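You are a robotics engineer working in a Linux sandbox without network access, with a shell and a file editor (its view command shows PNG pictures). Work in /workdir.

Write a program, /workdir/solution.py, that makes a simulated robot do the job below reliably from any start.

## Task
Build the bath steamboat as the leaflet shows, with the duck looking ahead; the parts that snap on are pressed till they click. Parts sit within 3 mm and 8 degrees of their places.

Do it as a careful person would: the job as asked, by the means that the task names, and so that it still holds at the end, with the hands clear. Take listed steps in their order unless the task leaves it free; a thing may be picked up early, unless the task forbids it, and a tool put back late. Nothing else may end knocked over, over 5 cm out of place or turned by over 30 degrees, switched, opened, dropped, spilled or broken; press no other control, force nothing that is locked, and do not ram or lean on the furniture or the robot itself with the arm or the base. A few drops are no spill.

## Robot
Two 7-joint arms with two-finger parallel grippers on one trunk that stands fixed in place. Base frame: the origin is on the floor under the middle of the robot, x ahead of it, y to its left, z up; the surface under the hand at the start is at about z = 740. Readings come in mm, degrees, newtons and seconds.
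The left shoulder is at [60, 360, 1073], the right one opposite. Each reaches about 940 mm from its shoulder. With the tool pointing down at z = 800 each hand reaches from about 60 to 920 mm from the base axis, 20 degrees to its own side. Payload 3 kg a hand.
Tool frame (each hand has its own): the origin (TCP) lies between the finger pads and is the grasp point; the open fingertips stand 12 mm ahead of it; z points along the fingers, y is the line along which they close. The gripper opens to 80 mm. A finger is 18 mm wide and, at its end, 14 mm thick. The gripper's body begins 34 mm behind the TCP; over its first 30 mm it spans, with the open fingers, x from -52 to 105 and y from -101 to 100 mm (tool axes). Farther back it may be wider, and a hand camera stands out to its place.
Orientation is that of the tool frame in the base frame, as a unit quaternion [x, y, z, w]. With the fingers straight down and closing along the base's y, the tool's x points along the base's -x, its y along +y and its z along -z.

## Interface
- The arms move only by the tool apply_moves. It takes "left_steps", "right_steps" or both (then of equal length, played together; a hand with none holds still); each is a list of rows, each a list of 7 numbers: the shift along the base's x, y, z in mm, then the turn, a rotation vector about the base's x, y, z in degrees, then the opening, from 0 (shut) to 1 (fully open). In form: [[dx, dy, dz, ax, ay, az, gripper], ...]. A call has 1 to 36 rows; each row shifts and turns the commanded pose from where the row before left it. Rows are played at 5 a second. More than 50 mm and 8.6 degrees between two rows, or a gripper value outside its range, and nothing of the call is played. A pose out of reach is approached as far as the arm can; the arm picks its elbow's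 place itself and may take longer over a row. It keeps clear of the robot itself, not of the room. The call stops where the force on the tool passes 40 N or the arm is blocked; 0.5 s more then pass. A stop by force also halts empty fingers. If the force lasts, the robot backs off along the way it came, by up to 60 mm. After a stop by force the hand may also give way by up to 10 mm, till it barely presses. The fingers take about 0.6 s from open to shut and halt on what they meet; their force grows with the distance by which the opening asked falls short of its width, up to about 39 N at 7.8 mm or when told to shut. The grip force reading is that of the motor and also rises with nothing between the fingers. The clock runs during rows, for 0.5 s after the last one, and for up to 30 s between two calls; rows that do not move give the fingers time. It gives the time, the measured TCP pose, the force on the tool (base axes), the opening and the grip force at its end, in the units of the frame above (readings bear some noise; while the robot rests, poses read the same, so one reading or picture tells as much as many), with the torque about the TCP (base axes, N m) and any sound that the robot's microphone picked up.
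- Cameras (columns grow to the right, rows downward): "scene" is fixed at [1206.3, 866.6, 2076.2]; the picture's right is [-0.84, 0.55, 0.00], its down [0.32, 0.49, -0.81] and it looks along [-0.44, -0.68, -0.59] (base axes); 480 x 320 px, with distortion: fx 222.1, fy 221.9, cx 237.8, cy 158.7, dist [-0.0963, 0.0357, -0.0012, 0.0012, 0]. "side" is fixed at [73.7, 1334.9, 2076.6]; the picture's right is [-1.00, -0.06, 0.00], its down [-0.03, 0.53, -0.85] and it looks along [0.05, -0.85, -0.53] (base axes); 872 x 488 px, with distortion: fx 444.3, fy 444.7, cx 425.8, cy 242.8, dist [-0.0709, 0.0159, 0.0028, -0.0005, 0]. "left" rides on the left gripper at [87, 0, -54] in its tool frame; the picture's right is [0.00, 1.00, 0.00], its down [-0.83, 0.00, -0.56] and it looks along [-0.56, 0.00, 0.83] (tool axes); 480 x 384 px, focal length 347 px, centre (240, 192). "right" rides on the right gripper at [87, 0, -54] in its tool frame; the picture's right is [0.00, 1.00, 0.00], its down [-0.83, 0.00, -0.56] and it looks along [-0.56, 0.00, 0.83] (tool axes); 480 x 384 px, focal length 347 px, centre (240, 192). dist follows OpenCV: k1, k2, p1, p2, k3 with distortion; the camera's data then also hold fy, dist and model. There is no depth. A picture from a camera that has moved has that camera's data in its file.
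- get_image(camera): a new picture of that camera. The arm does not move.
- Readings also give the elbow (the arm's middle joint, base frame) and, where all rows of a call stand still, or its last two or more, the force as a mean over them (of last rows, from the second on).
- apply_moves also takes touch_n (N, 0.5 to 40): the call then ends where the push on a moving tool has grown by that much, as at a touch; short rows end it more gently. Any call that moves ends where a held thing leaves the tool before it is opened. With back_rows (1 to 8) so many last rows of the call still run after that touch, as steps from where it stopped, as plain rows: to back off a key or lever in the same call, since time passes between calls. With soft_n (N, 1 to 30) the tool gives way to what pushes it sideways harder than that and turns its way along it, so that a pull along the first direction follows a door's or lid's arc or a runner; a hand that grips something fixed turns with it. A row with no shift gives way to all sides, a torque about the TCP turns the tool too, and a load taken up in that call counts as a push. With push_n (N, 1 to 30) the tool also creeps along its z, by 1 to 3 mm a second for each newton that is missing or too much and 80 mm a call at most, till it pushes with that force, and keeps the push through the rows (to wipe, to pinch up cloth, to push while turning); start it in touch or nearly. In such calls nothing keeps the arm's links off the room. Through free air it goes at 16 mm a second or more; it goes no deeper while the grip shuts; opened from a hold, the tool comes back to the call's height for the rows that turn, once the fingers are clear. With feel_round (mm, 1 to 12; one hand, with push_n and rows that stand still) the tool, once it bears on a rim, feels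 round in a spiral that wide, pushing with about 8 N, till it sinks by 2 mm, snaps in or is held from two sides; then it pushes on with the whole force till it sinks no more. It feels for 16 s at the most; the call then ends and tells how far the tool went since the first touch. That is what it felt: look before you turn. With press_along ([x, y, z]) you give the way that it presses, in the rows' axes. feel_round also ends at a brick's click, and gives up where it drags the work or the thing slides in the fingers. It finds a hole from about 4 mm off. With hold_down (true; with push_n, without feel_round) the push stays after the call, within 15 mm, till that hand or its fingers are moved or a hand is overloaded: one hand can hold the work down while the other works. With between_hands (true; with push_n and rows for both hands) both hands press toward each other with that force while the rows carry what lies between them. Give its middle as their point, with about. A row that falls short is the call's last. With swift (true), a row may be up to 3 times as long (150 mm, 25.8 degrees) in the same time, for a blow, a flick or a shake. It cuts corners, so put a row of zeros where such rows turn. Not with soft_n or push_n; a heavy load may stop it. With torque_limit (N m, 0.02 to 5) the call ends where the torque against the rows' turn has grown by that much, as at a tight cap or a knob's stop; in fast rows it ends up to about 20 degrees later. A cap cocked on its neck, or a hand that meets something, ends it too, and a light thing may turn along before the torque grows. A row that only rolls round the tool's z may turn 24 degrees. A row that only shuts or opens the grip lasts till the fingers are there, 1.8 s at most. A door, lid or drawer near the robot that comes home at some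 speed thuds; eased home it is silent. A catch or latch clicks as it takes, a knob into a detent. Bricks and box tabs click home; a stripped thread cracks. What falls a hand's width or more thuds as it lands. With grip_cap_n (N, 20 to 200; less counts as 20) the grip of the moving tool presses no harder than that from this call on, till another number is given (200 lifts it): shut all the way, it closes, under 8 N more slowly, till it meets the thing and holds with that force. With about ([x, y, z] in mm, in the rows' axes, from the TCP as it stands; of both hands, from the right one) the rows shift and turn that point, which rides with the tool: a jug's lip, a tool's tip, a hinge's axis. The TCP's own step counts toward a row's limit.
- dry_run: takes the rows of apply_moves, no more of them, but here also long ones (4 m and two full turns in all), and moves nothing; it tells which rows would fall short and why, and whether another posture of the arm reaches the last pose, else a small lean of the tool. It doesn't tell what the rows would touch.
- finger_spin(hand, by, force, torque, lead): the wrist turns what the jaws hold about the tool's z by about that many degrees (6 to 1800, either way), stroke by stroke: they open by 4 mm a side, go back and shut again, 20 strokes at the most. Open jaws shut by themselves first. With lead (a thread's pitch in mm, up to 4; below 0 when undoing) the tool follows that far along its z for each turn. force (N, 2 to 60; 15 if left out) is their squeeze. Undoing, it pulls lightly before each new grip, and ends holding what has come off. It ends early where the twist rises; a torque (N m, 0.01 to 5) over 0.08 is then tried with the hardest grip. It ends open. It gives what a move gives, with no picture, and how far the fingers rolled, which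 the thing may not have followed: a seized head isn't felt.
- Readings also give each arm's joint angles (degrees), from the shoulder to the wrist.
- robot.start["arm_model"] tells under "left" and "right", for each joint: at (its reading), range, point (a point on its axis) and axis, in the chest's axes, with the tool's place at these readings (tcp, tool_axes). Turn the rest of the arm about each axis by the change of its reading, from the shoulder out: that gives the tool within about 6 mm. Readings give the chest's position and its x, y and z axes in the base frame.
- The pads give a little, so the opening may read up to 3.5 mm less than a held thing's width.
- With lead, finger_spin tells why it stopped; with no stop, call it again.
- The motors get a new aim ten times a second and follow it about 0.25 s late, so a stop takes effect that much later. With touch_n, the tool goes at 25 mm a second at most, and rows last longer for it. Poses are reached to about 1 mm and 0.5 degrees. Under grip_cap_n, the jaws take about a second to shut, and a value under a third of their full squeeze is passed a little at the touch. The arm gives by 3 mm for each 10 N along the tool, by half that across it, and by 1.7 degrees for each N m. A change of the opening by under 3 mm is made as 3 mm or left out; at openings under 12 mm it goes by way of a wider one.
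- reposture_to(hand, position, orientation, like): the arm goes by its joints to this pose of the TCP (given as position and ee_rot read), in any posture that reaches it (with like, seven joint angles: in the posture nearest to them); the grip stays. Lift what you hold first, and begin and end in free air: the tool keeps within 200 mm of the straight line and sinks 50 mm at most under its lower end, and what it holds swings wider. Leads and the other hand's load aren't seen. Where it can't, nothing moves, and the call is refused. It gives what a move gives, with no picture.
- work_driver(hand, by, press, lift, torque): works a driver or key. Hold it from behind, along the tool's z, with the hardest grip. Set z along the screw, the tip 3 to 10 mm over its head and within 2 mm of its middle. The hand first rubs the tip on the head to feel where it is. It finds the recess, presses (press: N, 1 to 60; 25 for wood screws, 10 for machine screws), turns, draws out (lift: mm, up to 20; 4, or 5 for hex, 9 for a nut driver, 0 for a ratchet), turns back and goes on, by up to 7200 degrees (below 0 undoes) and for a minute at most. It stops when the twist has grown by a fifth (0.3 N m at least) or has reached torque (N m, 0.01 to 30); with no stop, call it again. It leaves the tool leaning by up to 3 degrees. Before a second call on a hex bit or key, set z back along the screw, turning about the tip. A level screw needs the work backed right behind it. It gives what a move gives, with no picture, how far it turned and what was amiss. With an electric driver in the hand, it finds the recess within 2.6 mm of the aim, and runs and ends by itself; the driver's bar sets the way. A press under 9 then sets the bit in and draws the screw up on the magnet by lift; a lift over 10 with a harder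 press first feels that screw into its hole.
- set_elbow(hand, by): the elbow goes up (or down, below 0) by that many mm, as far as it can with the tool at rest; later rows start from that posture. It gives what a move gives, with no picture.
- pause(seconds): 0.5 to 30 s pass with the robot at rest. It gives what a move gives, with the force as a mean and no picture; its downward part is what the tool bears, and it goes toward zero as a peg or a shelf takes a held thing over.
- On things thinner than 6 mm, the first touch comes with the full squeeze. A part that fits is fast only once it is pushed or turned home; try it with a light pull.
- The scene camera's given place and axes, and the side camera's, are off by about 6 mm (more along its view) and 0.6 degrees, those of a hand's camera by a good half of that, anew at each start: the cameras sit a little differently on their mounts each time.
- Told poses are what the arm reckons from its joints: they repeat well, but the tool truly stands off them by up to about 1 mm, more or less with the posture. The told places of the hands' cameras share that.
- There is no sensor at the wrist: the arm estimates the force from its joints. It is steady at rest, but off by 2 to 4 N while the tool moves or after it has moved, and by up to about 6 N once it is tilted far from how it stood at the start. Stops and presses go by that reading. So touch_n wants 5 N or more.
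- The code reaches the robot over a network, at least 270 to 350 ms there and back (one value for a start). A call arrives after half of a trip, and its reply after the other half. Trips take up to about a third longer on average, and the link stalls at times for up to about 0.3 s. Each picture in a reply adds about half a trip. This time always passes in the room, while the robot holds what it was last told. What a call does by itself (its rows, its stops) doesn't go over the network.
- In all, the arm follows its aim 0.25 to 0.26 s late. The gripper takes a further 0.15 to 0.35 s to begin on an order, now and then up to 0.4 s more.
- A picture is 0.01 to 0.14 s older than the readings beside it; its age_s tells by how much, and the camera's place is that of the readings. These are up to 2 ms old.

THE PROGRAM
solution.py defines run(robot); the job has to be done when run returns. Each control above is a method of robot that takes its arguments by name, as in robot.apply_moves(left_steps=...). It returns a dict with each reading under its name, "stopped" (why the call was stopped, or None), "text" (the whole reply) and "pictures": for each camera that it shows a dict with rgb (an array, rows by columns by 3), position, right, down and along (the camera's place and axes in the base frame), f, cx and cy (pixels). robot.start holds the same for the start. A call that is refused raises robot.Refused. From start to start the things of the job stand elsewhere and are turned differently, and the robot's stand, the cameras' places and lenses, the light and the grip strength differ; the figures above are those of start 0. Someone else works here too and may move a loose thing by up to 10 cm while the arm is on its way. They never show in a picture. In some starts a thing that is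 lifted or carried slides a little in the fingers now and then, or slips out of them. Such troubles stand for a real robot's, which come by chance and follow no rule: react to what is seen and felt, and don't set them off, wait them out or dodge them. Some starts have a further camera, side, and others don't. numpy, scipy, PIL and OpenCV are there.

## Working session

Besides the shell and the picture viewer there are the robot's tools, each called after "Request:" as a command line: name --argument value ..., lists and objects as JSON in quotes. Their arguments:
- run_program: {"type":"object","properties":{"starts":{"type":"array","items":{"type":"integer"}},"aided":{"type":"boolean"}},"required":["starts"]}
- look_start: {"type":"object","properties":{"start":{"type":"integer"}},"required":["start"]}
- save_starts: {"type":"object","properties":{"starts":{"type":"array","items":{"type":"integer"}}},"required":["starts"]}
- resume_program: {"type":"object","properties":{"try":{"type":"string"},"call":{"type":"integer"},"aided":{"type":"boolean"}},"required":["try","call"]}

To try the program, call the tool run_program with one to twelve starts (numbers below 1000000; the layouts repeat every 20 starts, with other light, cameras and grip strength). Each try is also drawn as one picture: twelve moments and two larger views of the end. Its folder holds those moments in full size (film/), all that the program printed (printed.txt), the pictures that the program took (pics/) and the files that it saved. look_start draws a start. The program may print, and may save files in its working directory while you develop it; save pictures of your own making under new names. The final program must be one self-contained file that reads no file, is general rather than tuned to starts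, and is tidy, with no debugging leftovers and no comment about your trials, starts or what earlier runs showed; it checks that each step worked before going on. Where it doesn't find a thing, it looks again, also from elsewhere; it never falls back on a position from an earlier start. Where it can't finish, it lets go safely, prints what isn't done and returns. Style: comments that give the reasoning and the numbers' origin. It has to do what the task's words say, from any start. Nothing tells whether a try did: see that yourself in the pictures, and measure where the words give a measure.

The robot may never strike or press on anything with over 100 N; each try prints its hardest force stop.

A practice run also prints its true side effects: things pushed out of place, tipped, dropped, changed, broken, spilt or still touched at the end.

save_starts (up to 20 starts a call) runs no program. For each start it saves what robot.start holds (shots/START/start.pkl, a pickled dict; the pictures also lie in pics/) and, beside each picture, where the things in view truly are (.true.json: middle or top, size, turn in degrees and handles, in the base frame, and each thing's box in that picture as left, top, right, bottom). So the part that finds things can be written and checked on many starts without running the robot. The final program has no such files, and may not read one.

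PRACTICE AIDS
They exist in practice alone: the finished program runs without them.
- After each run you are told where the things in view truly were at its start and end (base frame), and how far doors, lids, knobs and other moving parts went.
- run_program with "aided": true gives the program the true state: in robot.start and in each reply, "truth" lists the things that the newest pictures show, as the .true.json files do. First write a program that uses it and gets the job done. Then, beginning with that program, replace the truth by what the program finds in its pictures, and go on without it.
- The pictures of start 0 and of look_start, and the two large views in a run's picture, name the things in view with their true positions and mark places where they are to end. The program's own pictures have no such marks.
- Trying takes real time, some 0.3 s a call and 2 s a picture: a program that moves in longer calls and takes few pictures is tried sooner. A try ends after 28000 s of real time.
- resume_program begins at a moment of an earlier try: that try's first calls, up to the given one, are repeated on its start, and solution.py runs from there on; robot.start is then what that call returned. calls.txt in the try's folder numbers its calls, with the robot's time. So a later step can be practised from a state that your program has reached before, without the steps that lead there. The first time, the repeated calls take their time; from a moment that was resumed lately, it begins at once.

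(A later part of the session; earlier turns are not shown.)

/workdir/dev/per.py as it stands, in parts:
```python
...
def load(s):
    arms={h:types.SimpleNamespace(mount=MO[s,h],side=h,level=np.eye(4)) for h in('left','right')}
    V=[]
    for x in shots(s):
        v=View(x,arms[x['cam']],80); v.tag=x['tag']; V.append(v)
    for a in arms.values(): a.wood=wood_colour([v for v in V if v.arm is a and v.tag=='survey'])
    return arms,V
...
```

```bash
cd /workdir; cat dev/debug.py dev/off.py dev/sum.py dev/e8.py dev/ed.py dev/crops.py; ls; ls runs* | head -40
```

```text
# ---- development only ----
import pickle, time, traceback
np.set_printoptions(precision=1, suppress=True, linewidth=250)
_D = dict(n=0, truth=[], time=0, crops=[], t0=time.time(), pic=-1, rec=[])
_NAMES = {'hull':'boat hull','ballast':'ballast bar','motor':'clockwork motor','wheel':'paddle wheel','mast':'flag mast','ring':'life ring','winder':'wing winder','deck':'boat deck','cabin':'boat cabin','stack':'smokestack','wheelhouse':'wheelhouse','roof':'wheelhouse roof','duck':'duck captain','boat':'boat hull'}
class _Spy:
    def __init__(s, r): s.r = r; s.start = r.start; s.Refused = r.Refused
    def __getattr__(s, name):
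        def call(**kw):
            reply = getattr(s.r, name)(**kw); _D['n'] += 1; _D['time'] = reply.get('time', _D['time'])
            if name == 'get_image': _D['truth'] = reply.get('truth') or []
            if reply.get('heard'): _say('   heard', reply['heard'])
            st = reply.get('stopped')
            if st and 'as much as was asked' not in st: _say('   STOP', st[:150])
            return reply
        return call
def _say(*a):
    with open('log.txt', 'a') as f: print(f"{_D['n']:3d} {_D['time']:4.0f}s", *a, file=f)
def _crop(v, shape, T, others, out=200):
    e = Edges(v, shape, T, 3, [*v.screens, *others])
    c = v.project(apply(T, shape.corners)); lo, hi = np.maximum(c.min(0), 0), np.minimum(c.max(0), v.size); m = (lo + hi) / 2; r = max((hi - lo).max() / 2, 5) + 14
    k = out / (2 * r); A = np.array([[k, 0, -(m[0] - r) * k], [0, k, -(m[1] - r) * k]])
    im = (255 * (cv2.warpAffine(v.rgb, A, (out, out), flags=cv2.INTER_CUBIC) / 255.) ** .8).astype(np.uint8)
    if len(e.pixel):
        for p, q in zip(e.pixel, e.misses(T, .8)[1]): cv2.circle(im, tuple(np.int32((p - (m - r)) * k * 8)), 6, (0, 255, 0) if q > .3 else (255, 0, 255), -1, cv2.LINE_AA, 3)
    return cv2.imencode('.jpg', im, [1, 90])[1]
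def _vs_truth(part, T):
    c = apply(T, (HULL if part.name == 'boat' else part).middle); ts = [t for t in _D['truth'] if t['name'] == _NAMES[part.name]]
    if not ts: return ''
    t = min(ts, key=lambda t: np.linalg.norm(c - t['centre']))
    return f"| err {c - t['centre']} yaw {(heading(T[:3, 0]) - t['yaw'] + 90) % 180 - 90:.0f} tilt {angle_between(T[:3, 2], Z):.0f}/{t['tilt']}"
_ALL = [HULL, *STEPS]
def _dump(job):
    d = dict(job.table.__dict__); d['trays'] = [T for _, T in job.table.trays]
    if _D.get('table') is not job.table: pickle.dump({k: v.astype('f2') if k == 'inland' else v.astype('f') if getattr(v, 'dtype', 0) == float else v for k, v in d.items() if k not in ('heights', 'ground')}, open('table.pkl', 'wb')); _D['table'] = job.table
    _D.setdefault('states', {})[_D['n']] = dict(trays=d['trays'], places={_ALL.index(p): T for p, T in job.places.items()}, built=[_ALL.index(p) for p in job.built], arms=[{k: getattr(a, k) for k in ('mount', 'level', 'wood', 'offsets')} for a in job.arms])
    pickle.dump(_D['states'], open('states.pkl', 'wb'))
def _restore(job, folder, n):
    t = job.table = Table.__new__(Table); t.__dict__ = pickle.load(open(folder + '/table.pkl', 'rb')); t.trays = list(zip(TRAYS.values(), t.trays)); t.inland = t.inland.astype('f')
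    if 'bare' not in t.__dict__: t.bare = np.minimum(t.ground, TABLE); t.rise = np.where(t.heights - t.ground > 20, t.heights - t.ground, 0)
    t._map_trays()
    S = pickle.load(open(folder + '/states.pkl', 'rb')); n = max(k for k in S if k <= n); s = S[n]
    if 'trays' in s: t.trays = list(zip(TRAYS.values(), s['trays'])); t._map_trays()
    job.places = {_ALL[k]: T for k, T in s['places'].items()}; job.built = [_ALL[k] for k in s['built']]; job.sights = {p: [] for p in job.places}; job.set_boat(job.places[HULL])
    for a, d in zip(job.arms, s['arms']): a.__dict__.update(d)
    return n
def log(kind, *a, view=None, others=()):
    if kind == 'state': return _dump(a[0]), _say('state', len(a[0].built))
    if view is not None:
        part, T, T0, edges, matched = a
        d = difference(T, T0); d[:3] = apply(T, part.middle) - apply(T0, part.middle)
        if kind == 'held': d = np.r_[d[:3] @ view.tool[:3, :3], d[3:] @ view.tool[:3, :3]]
        _say(kind, part.name, view.arm.side[0], d, 'e', np.round(edges * 100).astype(int), f'm{matched * 100:.0f}', _vs_truth(part, T))
        _D['crops'].append((_D['n'], kind, part.name, _crop(view, part, T, others)))
        _D['rec'].append(dict(n=_D['n'], kind=kind, name=part.name, T=T, T0=T0, camera=view.camera, tool=view.tool, opening=view.opening, side=view.arm.side, wood=view.arm.wood, truth=_D['truth'], others=[(getattr(s, 'name', None), P) for s, P in others]))
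    elif kind == 'plan':
        part, leg, T = a
        if leg.arm is None: return _say('plan', part.name, 'NONE', T[:3, 3], T[2, :3])
        t = T @ leg.grip.start
        _say('plan', part.name, leg.arm.side[0], leg.kind, f'c{leg.cost:.1f} w{leg.grip.width:.0f} tilt{angle_between(t[:3, 2], -Z):.0f} tw{gap(leg.grip.start, leg.grip.pose)[1]:.0f}', 'at', T[:3, 3].round(), f"real {time.time() - _D['t0']:.0f}s")
    else:
        _say(kind, *[x.name if isinstance(x, Part) else (x or '')[:40] if x is None or isinstance(x, str) else x for x in a])
_run = run
def run(robot):
    try: _run(_Spy(robot))
    except Exception: _say(traceback.format_exc()); print(traceback.format_exc()[-500:])
    finally: pickle.dump((_D['crops'], _D['rec']), open('crops.pkl', 'wb')); _say('END real', time.time() - _D['t0'], 'cpu', time.process_time())
# offline helper: job with a restored state
import types,sys,os,pickle,glob
for f in sorted(glob.glob('src/*.py')): exec(open(f).read())
exec(open('dev/debug.py').read())
_say=print
_st=pickle.load(open('shots/0/start.pkl','rb'))
def job_of(run,n=10**6):
    job=Job(types.SimpleNamespace(start=_st)); _restore(job,run,n); return job
def log(kind,*a,**k): print('   ',kind,*[getattr(x,'name',x) for x in a if not isinstance(x,Job)])
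def pick_cost(job,room,part,T):
    G=grips_for(part,T[2,:3]); G.pose,G.width=G.start,G.span
    c=(room.costs(job.arms,T[None],G)[:,0]+G.cost).min(0); return round(c.min(),1),round(G.width[c.argmin()],1)
import json
def views_of(run,job):
    V=[]
    for f in sorted(glob.glob(run+'/pics/*.png')):
        n,side=os.path.basename(f)[:-4].split('_')
        if n=='000' or side not in('left','right'): continue
        d=json.load(open(f[:-4]+'.json')); d['rgb']=cv2.imread(f)[...,::-1].copy()
        v=View(d,job.arms[side=='right'],80); v.n=int(n); V.append(v)
    return V
def eyes(run):
    """open_eyes on the recorded pictures"""
    job=Job(types.SimpleNamespace(start=_st)); V=views_of(run,job); it=iter(V)
    job.fly=lambda *a:None
    for a in job.arms: a.look=lambda:next(it)
    job.find_lost=lambda:None
    job.open_eyes(); return job,V
import sys,re,glob
# compact summary of logs: python dev/sum.py 013 [start]
for d in sorted(glob.glob(f'runs/{sys.argv[1]}_start{sys.argv[2] if len(sys.argv)>2 else "*"}'),key=lambda d:int(d.split('start')[1])):
    out=[]; last=None
    for l in open(d+'/log.txt'):
        w=l.split()
        if len(w)<3 or not w[0].isdigit():
            if 'Error' in l or 'Trouble:' in l: out.append(l.strip()[:110])
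            continue
        n,k=w[0],w[2]; t=re.sub(r'\s+',' ',' '.join(w[2:])).replace('[ ','[')
        if k=='plan':
            if w[3]!=last: out.append(f'\n  {w[3][:7]}@{n}'); last=w[3]; prev=None
            if w[4]=='NONE': out.append('NONE'); continue
            key=(w[4],w[5],w[7])
            if key!=prev and (w[5]!='home' or float(w[6][1:])>3): out.append(f'{w[4]}-{w[5]}{w[6][1:]}{w[7]}'+(w[9] if w[9] not in('tw0','tw1','tw2') else ''))
            prev=key
        elif k=='peck':
            if '(0, 0)' not in t: out.append('peck')
        elif k=='press':
            if w[4]!='26' or 'snap' not in t: out.append(t[:60])
        elif k=='approach':
            if 'stopped' in t: out.append(f'touch@{n}')
        elif k=='heard':
            if w[3]!='snap': out.append(f'{t}@{n}')
        elif k in('follow','held','boat','host','hand','close','put','seated','Traceback'): pass
        elif k=='END': out.append(f'END {w[1]} real {float(w[4]):.0f} cpu {float(w[6]):.0f}')
        else: out.append(f'<{n} {t[:90]}>')
    s=' '.join(out); s=re.sub(r'\n  \w+@\d+ (?=\n)','',s); s=re.sub(r'\n  \w+@\d+ (?=\n)','',s)
    print(d.split('_')[1]+':',s.replace('\n  ','| '))
def run(robot):
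    job=Job(robot); job.open_eyes(); log('state',job)
    for k in range(7):
        T=job.places[MAST]
        room=job.room(MAST); G=grips_for(MAST,T[2,:3]); G.pose,G.width=G.start,G.span
        c=(room.costs(job.arms,T[None],G)[:,0]+G.cost).min(0); log('pickcost',round(c.min(),1),G.width[c.argmin()].round(),apply(T,MAST.middle),round(heading(T[:3,2])))
        if c.min()<2.5 or not job.make_room(MAST): break
    goals=lambda:(job.places[HULL]@MAST.seat@MAST.twins,)
    return
    arm=job.pick(MAST,goals,[])
    planner = Planner(job.room(), job.arms, MAST, arm.tool @ inv(arm.grip.pose), *goals())
    leg = planner.held_leg(arm, arm.grip); log('plan', MAST, leg, arm.tool @ inv(arm.grip.pose))
    if leg.kind=='hand': arm=job.hand_over(arm,planner,leg.goal)
def sub(f,a,b,n=1):
    f='/workdir/src/'+f if '/' not in f else f
    s=open(f).read(); assert s.count(a)>=1,(f,a); assert n==0 or s.count(a)==1,('many',f,a); open(f,'w').write(s.replace(a,b))
def block(f,start,end,new):
    """replace from the line that has start up to (not including) end"""
    f='/workdir/src/'+f if '/' not in f else f
    s=open(f).read(); assert s.count(start)==1,(f,start,s.count(start)); i=s.index(start); j=s.index(end,i+len(start)) if end else len(s); open(f,'w').write(s[:i]+new+s[j:])
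import pickle,sys,cv2
sys.path.insert(0,'dev'); from view import montage,save
C=pickle.load(open(sys.argv[1]+'/crops.pkl','rb'))[0]
cond=sys.argv[2] if len(sys.argv)>2 else 'True'
C=[c for c in C if eval(cond,dict(n=c[0],kind=c[1],name=c[2]))]
save('tmp/v.png',montage([cv2.imdecode(c[3],1) for c in C],int(sys.argv[3]) if len(sys.argv)>3 else 8,float(sys.argv[4]) if len(sys.argv)>4 else 1,[f'{c[0]} {c[1]} {c[2]}' for c in C])); print(len(C))
__pycache__
bak
build.sh
dev
pics
runs
shots
solution.py
src
start0
tmp
002_start1
003_start0
004_start0
005_start0
006_start0
007_start0
008_start4
009_start0
009_start1
009_start10
009_start2
009_start3
009_start5
009_start6
009_start7
009_start8
009_start9
010_start11
010_start12
010_start13
010_start14
010_start15
010_start16
010_start17
010_start18
010_start19
011_start0
012_start0
013_start0
013_start1
014_start0
014_start1
014_start11
014_start17
014_start5
014_start9
015_start1
015_start11
015_start17
015_start5
```

```bash
cd /workdir; ls runs/013_start0; ls runs/013_start0/film; cat runs/013_start0/calls.txt | head -5; grep -n "seated\|peck\|press" runs/013_start0/log.txt | cut -c1-220; ls runs/003_start0/pics
```

```text
calls.txt
crops.pkl
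film
film.png
log.txt
pics
printed.txt
solution.py
00_0s.png
01_52s.png
02_73s.png
03_139s.png
04_194s.png
05_275s.png
06_341s.png
07_479s.png
08_674s.png
09_891s.png
10_1000s.png
11_1163s.png
1 3.7 s apply_moves
2 8.0 s apply_moves
3 8.3 s get_image
4 11.6 s apply_moves
5 11.9 s get_image
22: 70  182s peck motor (0, 0) [-0.2  0.5  0.5  0.  -0.   0.1] [0.4 0.2 2.9] []
24: 73  186s seated motor l [-1.9 -1.4  2.4  0.6 -0.   0.2] e [65] m0 | err [-2.8 -1.7  2.6] yaw 0 tilt 1/0
65:134  302s peck ballast (0, 0) [ 0.1 -0.2  0.9  0.2 -0.2  0. ] [1.5 0.1 1.7] []
67:137  306s seated ballast l [ 0.5  0.   0.   0.8 -0.6 -0.4] e [61] m0 | err [-1.5 -0.7  0.2] yaw -0 tilt 1/0
79:161  348s peck wheel (0, 0) [ 0.1  0.2 -0.1  0.1 -0.2  0.2] [0.5 0.1 2.1] []
81:164  352s seated wheel l [-1.1 -0.2 -0.2  1.9 -2.2 -0.2] e [67] m0 | err [-1.8 -1.   0.1] yaw -0 tilt 90/90
93:184  391s peck deck (0, 0) [ 0.7 -0.2  3.1 -0.5  0.3 -0.1] [1.1 0.5 0.4] []
94:189  398s peck deck (1.5, 0) [ 0.4  0.4  3.3 -0.4  0.1  0.4] [0.9 0.2 0.2] []
95:194  405s peck deck (-1.5, 0) [ 0.2 -0.4  3.3 -0.4  0.1 -0.1] [0.9 1.1 2.3] []
96:199  411s peck deck (0, 1.5) [ 0.6 -0.3  3.  -0.4  0.4  0. ] [0.4 0.7 1.1] []
98:200  414s press deck 26 [ 2.3 -1.6  1.3 -0.4  0.5  0. ] [-0.1  1.7  2.4] ['snap']
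100:203  418s seated deck l [-1.4 -0.1 -2.   0.1 -0.3 -0.8] e [66] m0 | err [-1.  -0.5 -1.7] yaw 0 tilt 1/0
114:226  468s peck ring (0, 0) [ 0.1  0.   1.2 -0.1  0.2  0.1] [ 2.1 -0.8  0.2] []
117:229  472s seated ring r [-0.7 -0.8  1.9  0.2 -0.5  0.1] e [74] m0 | err [-0.1  0.2  1.6] yaw -1 tilt 1/0
140:264  547s peck duck (0, 0) [ 1.1 -0.1  2.3 -0.2 -0.2 -0.3] [0.4 1.2 6.4] []
142:265  550s press duck 26 [ 1.2 -0.5  0.8 -0.4 -0.2 -0.2] [1.1 1.2 1.9] ['snap']
145:268  554s seated duck l [ 0.4  0.4  0.4  0.8 -0.5 -0.2] e [64] m0 | err [-0.6 -0.3 -1.8] yaw -1 tilt 1/0
168:314  654s peck winder (0, 0) [ 0.1 -0.   1.6  0.  -0.2  0.2] [ 1.4 -0.3  5.5] []
170:315  657s press winder 26 [ 0.7  0.3  0.   0.4 -0.4  0.1] [ 1.3 -0.9  4.1] ['snap']
173:318  661s seated winder r [-0.1 -0.1  1.1  0.7  1.6  1. ] e [65] m0 | err [-0.4  1.3  0.8] yaw 1 tilt 2/0
187:343  710s peck cabin (0, 0) [ 0.4 -0.5  3.8  0.1  0.2 -0.2] [0.  1.7 3. ] []
189:344  713s press cabin 26 [ 1.1 -0.3  2.2 -0.2  0.1 -0.2] [1.5 1.8 1.1] ['snap']
192:347  717s seated cabin l [ 0.3  0.6  1.5  0.2 -0.4  0. ] e [69] m0 | err [-0.6  0.2 -0.1] yaw 0 tilt 0/0
223:401  862s peck stack (0, 0) [ 0.3 -0.2  1.7  0.1  0.2  0.2] [0.1 1.9 5.9] []
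225:402  864s press stack 26 [ 0.9 -0.5  0.4  0.1 -0.4  0.2] [1.  1.3 2.8] ['snap']
228:405  869s seated stack l [ 0.2  1.7  2.3 -1.4  0.6 -0.9] e [71] m0 | err [-1.1  1.5  2.1] yaw -69 tilt 1/0
268:465 1027s peck stack (0, 0) [ 0.4 -0.1  2.1 -0.1 -0.1 -0.2] [0.7 2.1 6.2] []
270:466 1030s press stack 26 [ 0.8 -0.1  1.1 -0.  -0.2 -0.2] [0.2 2.9 3.1] ['snap']
273:469 1034s seated stack l [ 1.1 -0.3  1.7 -0.2  0.1 -1.1] e [73] m0 | err [-0.1 -0.7  1.4] yaw 67 tilt 0/0
287:488 1081s peck wheelhouse (0, 0) [ 0.5 -0.2  1.6 -0.  -0.  -0.1] [-0.2  0.   5. ] []
289:489 1083s press wheelhouse 26 [ 1.5  0.2  0.2  0.1 -0.4 -0.1] [-0.7 -1.1  4.1] ['snap']
292:492 1088s seated wheelhouse r [-0.4 -0.6  1.4  0.5 -0.5 -0.4] e [70] m0 | err [-0.5  0.7  1.5] yaw -0 tilt 0/0
324:515 1130s peck roof (0, 0) [ 0.3  0.3  0.9 -0.3  0.  -0. ] [-0.4 -0.8  0.2] []
326:516 1132s press roof 26 [ 0.7  0.6  0.  -0.1 -0.2  0.1] [-1.4 -1.2  1.1] ['snap']
329:519 1136s seated roof r [ 0.6  0.8 -1.3  1.4 -1.6 -0.7] e [68] m0 | err [ 1.3  2.1 -1.1] yaw 0 tilt 2/0
000_left.json
000_left.png
000_right.json
000_right.png
000_scene.json
000_scene.png
000_side.json
000_side.png
003_right.json
003_right.png
006_right.json
006_right.png
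008_right.json
008_right.png
010_right.json
010_right.png
013_right.json
013_right.png
015_right.json
015_right.png
017_right.json
017_right.png
020_right.json
020_right.png
022_right.json
022_right.png
```

```bash
cd /workdir; cat dev/view.py; python dev/view.py runs/003_start0 "6 8 10 13" 2 1.6 2>&1 | tail -1; python - <<'E'
import pickle
C,R=pickle.load(open('runs/013_start0/crops.pkl','rb'))
import numpy as np
r=[x for x in R if x['kind']=='seated']
for x in r[-3:]:
    print(x['name'])
    for t in x['truth']: print('  ',{k:v for k,v in t.items() if k in('name','centre','tilt','yaw','size')})
E
```

```text
import pickle,sys,numpy as np,cv2
def montage(ims,cols,scale=1,labels=None):
    ims=[cv2.resize(i,None,fx=scale,fy=scale,interpolation=cv2.INTER_CUBIC if scale>=1 else cv2.INTER_AREA) for i in ims]
    h=max(i.shape[0] for i in ims); w=max(i.shape[1] for i in ims)
    rows=(len(ims)+cols-1)//cols
    W=np.zeros((rows*h,cols*w,3),np.uint8)
    for k,i in enumerate(ims):
        y,x=k//cols*h,k%cols*w; W[y:y+i.shape[0],x:x+i.shape[1]]=i
        if labels: cv2.putText(W,str(labels[k]),(x+3,y+14),0,0.5,(0,0,0),3); cv2.putText(W,str(labels[k]),(x+3,y+14),0,0.5,(255,255,255),1)
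    return W
def save(name,im): cv2.imwrite(name,im[...,::-1])
if __name__=='__main__':
    S=pickle.load(open(sys.argv[1]+'/shots.pkl','rb'))
    idx=eval(sys.argv[2]) if len(sys.argv)>2 and sys.argv[2]!='all' else range(len(S))
    cols=int(sys.argv[3]) if len(sys.argv)>3 else 4
    sc=float(sys.argv[4]) if len(sys.argv)>4 else 1
    save('tmp/v.png',montage([S[i]['rgb'] for i in idx],cols,sc,[f"{i} {S[i]['tag']}" for i in idx]))
SyntaxError: invalid syntax
stack
   {'name': 'boat hull', 'centre': [662.0, -22.0, 760.0], 'size': [238.0, 80.0, 40.0], 'yaw': -135.0, 'tilt': 0}
   {'name': 'ballast bar', 'centre': [642.0, -42.0, 754.0], 'size': [50.0, 20.0, 16.0], 'yaw': 46.0, 'tilt': 0}
   {'name': 'clockwork motor', 'centre': [693.0, 9.0, 769.0], 'size': [38.0, 32.0, 46.0], 'yaw': 45.0, 'tilt': 0}
   {'name': 'paddle wheel', 'centre': [736.0, 55.0, 770.0], 'size': [52.0, 52.0, 82.0], 'yaw': -135.0, 'tilt': 90}
   {'name': 'life ring', 'centre': [602.0, -84.0, 784.0], 'size': [36.0, 36.0, 10.0], 'yaw': -134.0, 'tilt': 0}
   {'name': 'wing winder', 'centre': [693.0, 9.0, 796.0], 'size': [34.0, 14.0, 27.0], 'yaw': -135.0, 'tilt': 0}
   {'name': 'boat deck', 'centre': [626.0, -59.0, 785.0], 'size': [134.0, 80.0, 31.0], 'yaw': -135.0, 'tilt': 0}
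   {'name': 'boat cabin', 'centre': [646.0, -39.0, 800.0], 'size': [70.0, 46.0, 41.0], 'yaw': -135.0, 'tilt': 0}
   {'name': 'smokestack', 'centre': [669.0, -33.0, 831.0], 'size': [19.0, 19.0, 44.0], 'yaw': 53.0, 'tilt': 0}
   {'name': 'smokestack', 'centre': [652.0, -16.0, 831.0], 'size': [19.0, 19.0, 44.0], 'yaw': -8.0, 'tilt': 0}
   {'name': 'wheelhouse', 'centre': [554.0, -249.0, 754.0], 'size': [28.0, 34.0, 28.0], 'yaw': 16.0, 'tilt': 0}
   {'name': 'duck captain', 'centre': [600.0, -86.0, 811.0], 'size': [42.0, 27.0, 41.0], 'yaw': -135.0, 'tilt': 0}
   {'name': 'boat tray', 'centre': [715.0, -285.0, 749.0], 'size': [260.0, 270.0, 19.0], 'yaw': -90.0, 'tilt': 0}
   {'name': 'steamboat leaflet', 'centre': [995.0, -13.0, 873.0], 'size': [420.0, 193.0, 265.0], 'yaw': -91.0, 'tilt': 0}
   {'name': 'boat fittings tray', 'centre': [715.0, 305.0, 746.0], 'size': [260.0, 270.0, 12.0], 'yaw': -90.0, 'tilt': 0}
wheelhouse
   {'name': 'boat hull', 'centre': [664.0, -22.0, 760.0], 'size': [238.0, 80.0, 40.0], 'yaw': -135.0, 'tilt': 0}
   {'name': 'ballast bar', 'centre': [643.0, -42.0, 754.0], 'size': [50.0, 20.0, 16.0], 'yaw': 45.0, 'tilt': 0}
   {'name': 'clockwork motor', 'centre': [694.0, 9.0, 769.0], 'size': [38.0, 32.0, 46.0], 'yaw': 45.0, 'tilt': 0}
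   {'name': 'paddle wheel', 'centre': [738.0, 55.0, 770.0], 'size': [52.0, 52.0, 82.0], 'yaw': -135.0, 'tilt': 90}
   {'name': 'life ring', 'centre': [603.0, -84.0, 784.0], 'size': [36.0, 36.0, 10.0], 'yaw': -135.0, 'tilt': 0}
   {'name': 'wing winder', 'centre': [694.0, 9.0, 796.0], 'size': [34.0, 14.0, 27.0], 'yaw': -135.0, 'tilt': 0}
   {'name': 'boat deck', 'centre': [627.0, -59.0, 785.0], 'size': [134.0, 80.0, 31.0], 'yaw': -135.0, 'tilt': 0}
   {'name': 'boat cabin', 'centre': [647.0, -39.0, 800.0], 'size': [70.0, 46.0, 41.0], 'yaw': -135.0, 'tilt': 0}
   {'name': 'smokestack', 'centre': [670.0, -32.0, 831.0], 'size': [19.0, 19.0, 44.0], 'yaw': 53.0, 'tilt': 0}
   {'name': 'smokestack', 'centre': [653.0, -16.0, 831.0], 'size': [19.0, 19.0, 44.0], 'yaw': -8.0, 'tilt': 0}
   {'name': 'wheelhouse', 'centre': [634.0, -52.0, 823.0], 'size': [28.0, 34.0, 28.0], 'yaw': -135.0, 'tilt': 0}
   {'name': 'duck captain', 'centre': [601.0, -85.0, 811.0], 'size': [42.0, 27.0, 41.0], 'yaw': -135.0, 'tilt': 0}
   {'name': 'boat tray', 'centre': [715.0, -285.0, 749.0], 'size': [260.0, 270.0, 19.0], 'yaw': -90.0, 'tilt': 0}
   {'name': 'steamboat leaflet', 'centre': [995.0, -13.0, 873.0], 'size': [420.0, 193.0, 265.0], 'yaw': -91.0, 'tilt': 0}
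   {'name': 'boat fittings tray', 'centre': [715.0, 305.0, 746.0], 'size': [260.0, 270.0, 12.0], 'yaw': -90.0, 'tilt': 0}
roof
   {'name': 'boat hull', 'centre': [664.0, -22.0, 760.0], 'size': [238.0, 80.0, 40.0], 'yaw': -135.0, 'tilt': 0}
   {'name': 'ballast bar', 'centre': [644.0, -42.0, 754.0], 'size': [50.0, 20.0, 16.0], 'yaw': 45.0, 'tilt': 0}
   {'name': 'clockwork motor', 'centre': [695.0, 9.0, 769.0], 'size': [38.0, 32.0, 46.0], 'yaw': 45.0, 'tilt': 0}
   {'name': 'paddle wheel', 'centre': [738.0, 55.0, 770.0], 'size': [52.0, 52.0, 82.0], 'yaw': -135.0, 'tilt': 90}
   {'name': 'life ring', 'centre': [603.0, -83.0, 784.0], 'size': [36.0, 36.0, 10.0], 'yaw': -135.0, 'tilt': 0}
   {'name': 'wing winder', 'centre': [695.0, 9.0, 796.0], 'size': [34.0, 14.0, 27.0], 'yaw': -135.0, 'tilt': 0}
   {'name': 'boat deck', 'centre': [627.0, -59.0, 785.0], 'size': [134.0, 80.0, 31.0], 'yaw': -135.0, 'tilt': 0}
   {'name': 'boat cabin', 'centre': [647.0, -39.0, 800.0], 'size': [70.0, 46.0, 41.0], 'yaw': -135.0, 'tilt': 0}
   {'name': 'smokestack', 'centre': [671.0, -33.0, 831.0], 'size': [19.0, 19.0, 44.0], 'yaw': 53.0, 'tilt': 0}
   {'name': 'smokestack', 'centre': [654.0, -16.0, 831.0], 'size': [19.0, 19.0, 44.0], 'yaw': -8.0, 'tilt': 0}
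   {'name': 'wheelhouse', 'centre': [634.0, -52.0, 823.0], 'size': [28.0, 34.0, 28.0], 'yaw': -135.0, 'tilt': 0}
   {'name': 'wheelhouse roof', 'centre': [634.0, -52.0, 843.0], 'size': [34.0, 42.0, 24.0], 'yaw': -136.0, 'tilt': 0}
   {'name': 'duck captain', 'centre': [601.0, -85.0, 811.0], 'size': [42.0, 27.0, 41.0], 'yaw': -135.0, 'tilt': 0}
   {'name': 'boat tray', 'centre': [715.0, -285.0, 749.0], 'size': [260.0, 270.0, 19.0], 'yaw': -90.0, 'tilt': 0}
   {'name': 'steamboat leaflet', 'centre': [995.0, -13.0, 873.0], 'size': [420.0, 193.0, 265.0], 'yaw': -91.0, 'tilt': 0}
   {'name': 'boat fittings tray', 'centre': [715.0, 305.0, 746.0], 'size': [260.0, 270.0, 12.0], 'yaw': -90.0, 'tilt': 0}
```

```bash
cd /workdir; cat runs/01[3-9]*/log.txt | grep " close " | awk '{printf "%s/%.1f ", $4, $5}' ; echo; grep -h "STOP" runs/01*/log.txt | cut -c10-170 | sort | uniq -c | sort -rn | head; grep -h "^ *[0-9]* *[0-9]*s follow\|s held" runs/013_start1/log.txt | cut -c1-170 | head -60; ls runs | tail -22 | tr '\n' ' '
```

```text
3.1/3.1 31.1/32.0 49.7/50.0 19.4/20.0 19.4/20.0 45.2/46.0 38.2/39.2 34.9/36.6 33.5/36.0 24.7/27.2 13.0/13.8 5.2/5.0 45.4/46.0 17.8/17.6 15.8/17.2 17.8/17.6 43.6/43.8 15.8/17.2 17.6/17.6 33.3/34.0 41.0/41.8 48.8/69.5 2.7/3.1 31.1/32.0 49.5/50.0 19.5/20.0 45.1/46.0 38.2/39.2 33.7/36.6 33.7/36.0 24.8/27.2 12.7/13.8 5.3/5.0 69.9/70.0 45.4/46.0 43.6/43.8 15.9/17.2 18.6/17.6 43.6/43.8 15.9/17.2 17.6/17.6 33.3/34.0 14.6/15.8 12.7/69.5 11.6/12.8 6.0/6.0 11.8/12.8 11.4/12.8 6.0/6.0 11.7/12.8 6.0/6.0 11.8/12.8 
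 38  117s held hull r [-0.6 -0.3 -0.4  0.6 -0.1  0. ] e [60] m0 | err [-0.7 -0.3  0.7] yaw -0 tilt 0/0
 40  120s held hull r [ 0.  -0.  -0.1 -0.1 -0.2 -0. ] e [57] m0 | err [-0.7 -0.5  0.7] yaw -0 tilt 0/0
 42  127s held hull r [ 0.  -0.   0.  -0.4 -0.  -0. ] e [60] m0 | err [-1.3 -1.1  1.4] yaw -0 tilt 0/0
 51  150s follow motor l [-1.3  0.6  0.5 -0.7 -0.5 -0.2] e [61 64 68] m94 | err [-0.3 -0.6  1.2] yaw 0 tilt 1/0
 57  160s held motor l [ 0.6  0.1 -0.2  0.2 -0.3  0.2] e [54] m0 | err [-0.3  0.3  1.5] yaw 0 tilt 1/0
 59  163s held motor l [-0.  -0.  -0.1  0.1 -0.2  0. ] e [59] m0 | err [-0.9 -0.   1.1] yaw 0 tilt 1/0
 61  169s held motor l [ 0.5 -0.  -0.3  0.   0.  -0.1] e [54] m0 | err [1.2 0.3 1.6] yaw 0 tilt 0/1
 61  169s held motor l [ 1.1 -0.  -0.9  0.1 -0.2 -0. ] e [54] m0 | err [1.6 0.7 2.2] yaw 0 tilt 1/1
 61  169s held motor l [ 1.1  0.  -0.9  0.1 -0.4 -0.1] e [53] m0 | err [1.6 0.7 2.2] yaw 0 tilt 1/1
 61  169s held motor l [ 1.1  0.  -0.8  0.   0.1 -0.1] e [54] m0 | err [1.6 0.7 2.1] yaw 0 tilt 0/1
 61  169s held motor l [ 0.9 -0.  -0.7  0.1  0.  -0. ] e [54] m0 | err [1.5 0.5 1.9] yaw 0 tilt 0/1
 61  169s held motor l [  4.9   0.   -1.    1.  -18.3   0. ] e [31] m0 | err [4.3 3.3 2.2] yaw 0 tilt 19/1
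 61  169s held motor l [ 0.9 -0.  -0.7  0.   0.3 -0.1] e [54] m0 | err [1.5 0.6 1.9] yaw 0 tilt 0/1
 61  169s held motor l [ 3.3 -0.1  5.7 -0.1 -7.8  0.1] e [24] m0 | err [ 3.2  2.3 -4.4] yaw 0 tilt 8/1
 61  169s held motor l [  4.2   0.    5.5   0.4 -14.   -0.1] e [25] m0 | err [ 3.9  2.9 -4.2] yaw 0 tilt 14/1
 61  169s held motor l [ 0.9 -0.1  2.9  0.2 10.3  0.1] e [42] m0 | err [ 1.4  0.6 -1.6] yaw -0 tilt 10/1
 66  175s held motor l [ 0.4 -0.  -0.3  0.  -0.  -0.1] e [56] m0 | err [2.  0.7 1.4] yaw -0 tilt 0/1
 76  197s follow ballast l [-0.7  0.  -0.  -0.3 -0.7 -0.2] e [59 65 66] m70 | err [-0.2 -0.6  0.6] yaw 0 tilt 0/0
 83  208s held ballast l [ 0.8 -0.1 -0.3 -0.1  0.1  0.1] e [64] m0 | err [-0.8 -1.4  1.1] yaw 0 tilt 0/0
 85  211s held ballast l [ 0.2  0.1 -0.2  0.  -0.2 -0.1] e [61] m0 | err [-1.  -1.7  1.6] yaw 0 tilt 1/0
 87  217s held ballast l [ 0.   0.1 -0.  -0.   0.2 -0. ] e [64] m0 | err [-0.6 -0.6  0.7] yaw -0 tilt 0/0
 92  226s follow ballast l [ 0.8 -0.1 -0.5 -0.1  0.6  0.2] e [64] m67 | err [-0.2 -1.8  0.4] yaw -0 tilt 0/0
 94  233s follow ballast l [ 0.  -0.5 -0.1  0.3 -0.   0.1] e [58 64] m82 | err [-0.2 -2.3  0.4] yaw -0 tilt 0/0
100  243s held ballast l [ 0.5  0.1 -0.3  0.1  0.1  0.2] e [57] m0 | err [ 0.5 -2.6  0.8] yaw -0 tilt 0/0
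102  246s held ballast l [ 0.2 -0.1 -0.3  0.  -0.2  0.2] e [55] m0 | err [ 0.9 -2.3  1.2] yaw -0 tilt 0/0
104  253s held ballast l [ 0.4 -0.1 -0.3  0.1 -0.2  0.2] e [55] m0 | err [-1.4 -2.   1. ] yaw -0 tilt 0/1
106  256s held ballast l [ 0.3 -0.1 -0.3  0.1 -0.4 -0.1] e [56] m0 | err [-1.2 -1.6  0.7] yaw -0 tilt 0/1
114  271s follow wheel l [-0.8 -0.5  0.  -0.3  0.2 -0.3] e [55 69 66] m92 | err [ 0.2 -2.1  0.6] yaw 0 tilt 90/90
121  283s held wheel l [-0.2 -0.1  0.4  0.4  0.  -0.5] e [63] m0 | err [ 0.7 -1.9  0.2] yaw 0 tilt 90/90
123  286s held wheel l [-0.2 -0.   0.3  0.2  0.   0. ] e [66] m0 | err [-0.1 -1.6 -0.2] yaw 0 tilt 90/90
125  291s held wheel l [-0.1 -0.   0.2  0.2 -0.   0. ] e [64] m0 | err [-0.3 -1.3  0.6] yaw -0 tilt 89/90
127  293s held wheel l [-0.  -0.   0.1  0.1  0.   0.1] e [64] m0 | err [-0.7 -1.   0. ] yaw -1 tilt 90/90
140  317s follow deck l [-0.3  0.1 -0.4  0.  -0.3 -0.1] e [64 69 67] m99 | err [ 0.8 -0.9  0.8] yaw -0 tilt 0/0
147  328s held deck l [ 0.1 -0.   0.  -0.2 -0.2  0.3] e [69] m0 | err [ 1.1 -0.4  1.4] yaw -0 tilt 1/0
149  331s held deck l [-0.2  0.1  0.1 -0.2 -0.1 -0.1] e [67] m0 | err [ 0.9 -0.5  0.3] yaw -0 tilt 1/0
151  338s held deck l [-0.1 -0.1  0.2 -0.2 -0.   0.1] e [64] m0 | err [ 0.3 -0.9  0.9] yaw -1 tilt 0/1
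154  341s held deck l [-0.1 -0.   0.2 -0.2 -0.   0. ] e [63] m0 | err [ 0.2 -1.1  0.9] yaw -1 tilt 1/2
166  368s follow ring r [ 0.2 -0.4  1.2  0.1 -0.3 -0.1] e [74 75] m83 | err [-2.1 -1.2  1.5] yaw -0 tilt 0/0
175  382s held ring r [ 0.1 -0.3  0.2 -0.2  0.2 -0.4] e [74] m0 | err [-2.2 -1.4  1.6] yaw -0 tilt 0/0
177  385s held ring r [-0.3  0.   0.2 -0.  -0.1  0. ] e [73] m0 | err [-2.  -1.   0.6] yaw -0 tilt 0/0
179  393s held ring r [-0.3  0.   0.2 -0.  -0.  -0. ] e [73] m0 | err [-0.1 -0.1  1. ] yaw 0 tilt 0/0
181  395s held ring r [-0.2  0.   0.2 -0.  -0.1  0. ] e [72] m0 | err [ 0.3 -0.1  0.6] yaw -0 tilt 1/0
189  418s follow duck r [ 0.5 -0.3 -1.7 -2.2  3.  -0.6] e [67 70 72] m94 | err [-2.  -0.2 -0.8] yaw 0 tilt 105/107
195  428s held duck r [-0.8 -0.1 -0.6 -0.1 -0.3  0. ] e [71] m0 | err [-1.2 -0.8  1. ] yaw 0 tilt 106/107
197  431s held duck r [-0.4 -0.1  0.3 -0.1 -0.2  0.1] e [67] m0 | err [-1.5 -1.1  0.5] yaw 0 tilt 106/107
199  437s held duck r [-0.4 -0.1  0.3 -0.  -0.1  0.1] e [70] m0 | err [-1.8 -1.6 -0.6] yaw -0 tilt 64/66
215  470s held duck l [-0.1  0.4 -0.   1.3  0.6 -0.7] e [59] m0 | err [-1.5 -2.9  0.2] yaw 1 tilt 65/66
217  474s held duck l [-0.  -0.1 -0.2  0.  -0.  -0. ] e [55] m0 | err [-1.2 -2.4 -1.2] yaw 3 tilt 0/1
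219  477s held duck l [ 0.1 -0.1 -0.1  0.  -0.1 -0. ] e [54] m0 | err [-1.5 -2.4 -1.6] yaw 3 tilt 0/1
219  477s held duck l [ 0.9 -0.1 -0.7  0.1 -2.3 -0.4] e [60] m0 | err [-0.9 -1.8 -1. ] yaw 3 tilt 2/1
219  477s held duck l [ 1.   0.1 -0.7  0.5 -4.3 -0.3] e [60] m0 | err [-0.7 -1.8 -1. ] yaw 3 tilt 4/1
219  477s held duck l [ 0.7 -0.2 -0.9 -0.2  2.2  0.1] e [58] m0 | err [-1.1 -1.9 -0.8] yaw 3 tilt 2/1
219  477s held duck l [ 2.3  0.   2.7  0.1 -8.6 -0.3] e [41] m0 | err [ 0.2 -1.  -4.4] yaw 3 tilt 9/1
219  477s held duck l [  2.9   0.2   0.9   1.  -17.9  -0.4] e [47] m0 | err [ 0.8 -0.6 -2.6] yaw 3 tilt 18/1
219  477s held duck l [ 2.8  0.1  2.3  0.2 -4.9 -0.1] e [37] m0 | err [ 0.6 -0.6 -4.1] yaw 3 tilt 5/1
219  477s held duck l [-2.2 -0.   7.5  0.5 -5.8 -0.3] e [44] m0 | err [-3.  -4.2 -9.2] yaw 3 tilt 6/1
219  477s held duck l [ -1.2   0.1   5.2   0.6 -19.1  -0.4] e [49] m0 | err [-2.2 -3.5 -6.9] yaw 3 tilt 19/1
219  477s held duck l [-1.1  0.2  8.   0.2  6.4 -0.7] e [34] m0 | err [-2.1 -3.6 -9.7] yaw 4 tilt 6/1
233  511s follow winder r [-0.7 -0.2 -1.3  5.   0.8 -1.1] e [66 71 72] m98 | err [-0.2 -1.3 -0.4] yaw 0 tilt 105/104
242  524s held winder r [-0.1 -0.2 -0.1 -0.  -0.3 -0.2] e [68] m0 | err [ 0.2 -1.2  0.4] yaw 0 tilt 104/104
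013_start1 014_start0 014_start1 014_start11 014_start17 014_start5 014_start9 015_start1 015_start11 015_start17 015_start5 015_start7 016_start1 016_start11 016_start12 016_start17 016_start5 016_start7 017_start18 017_start27 017_start5 017_start7 
```

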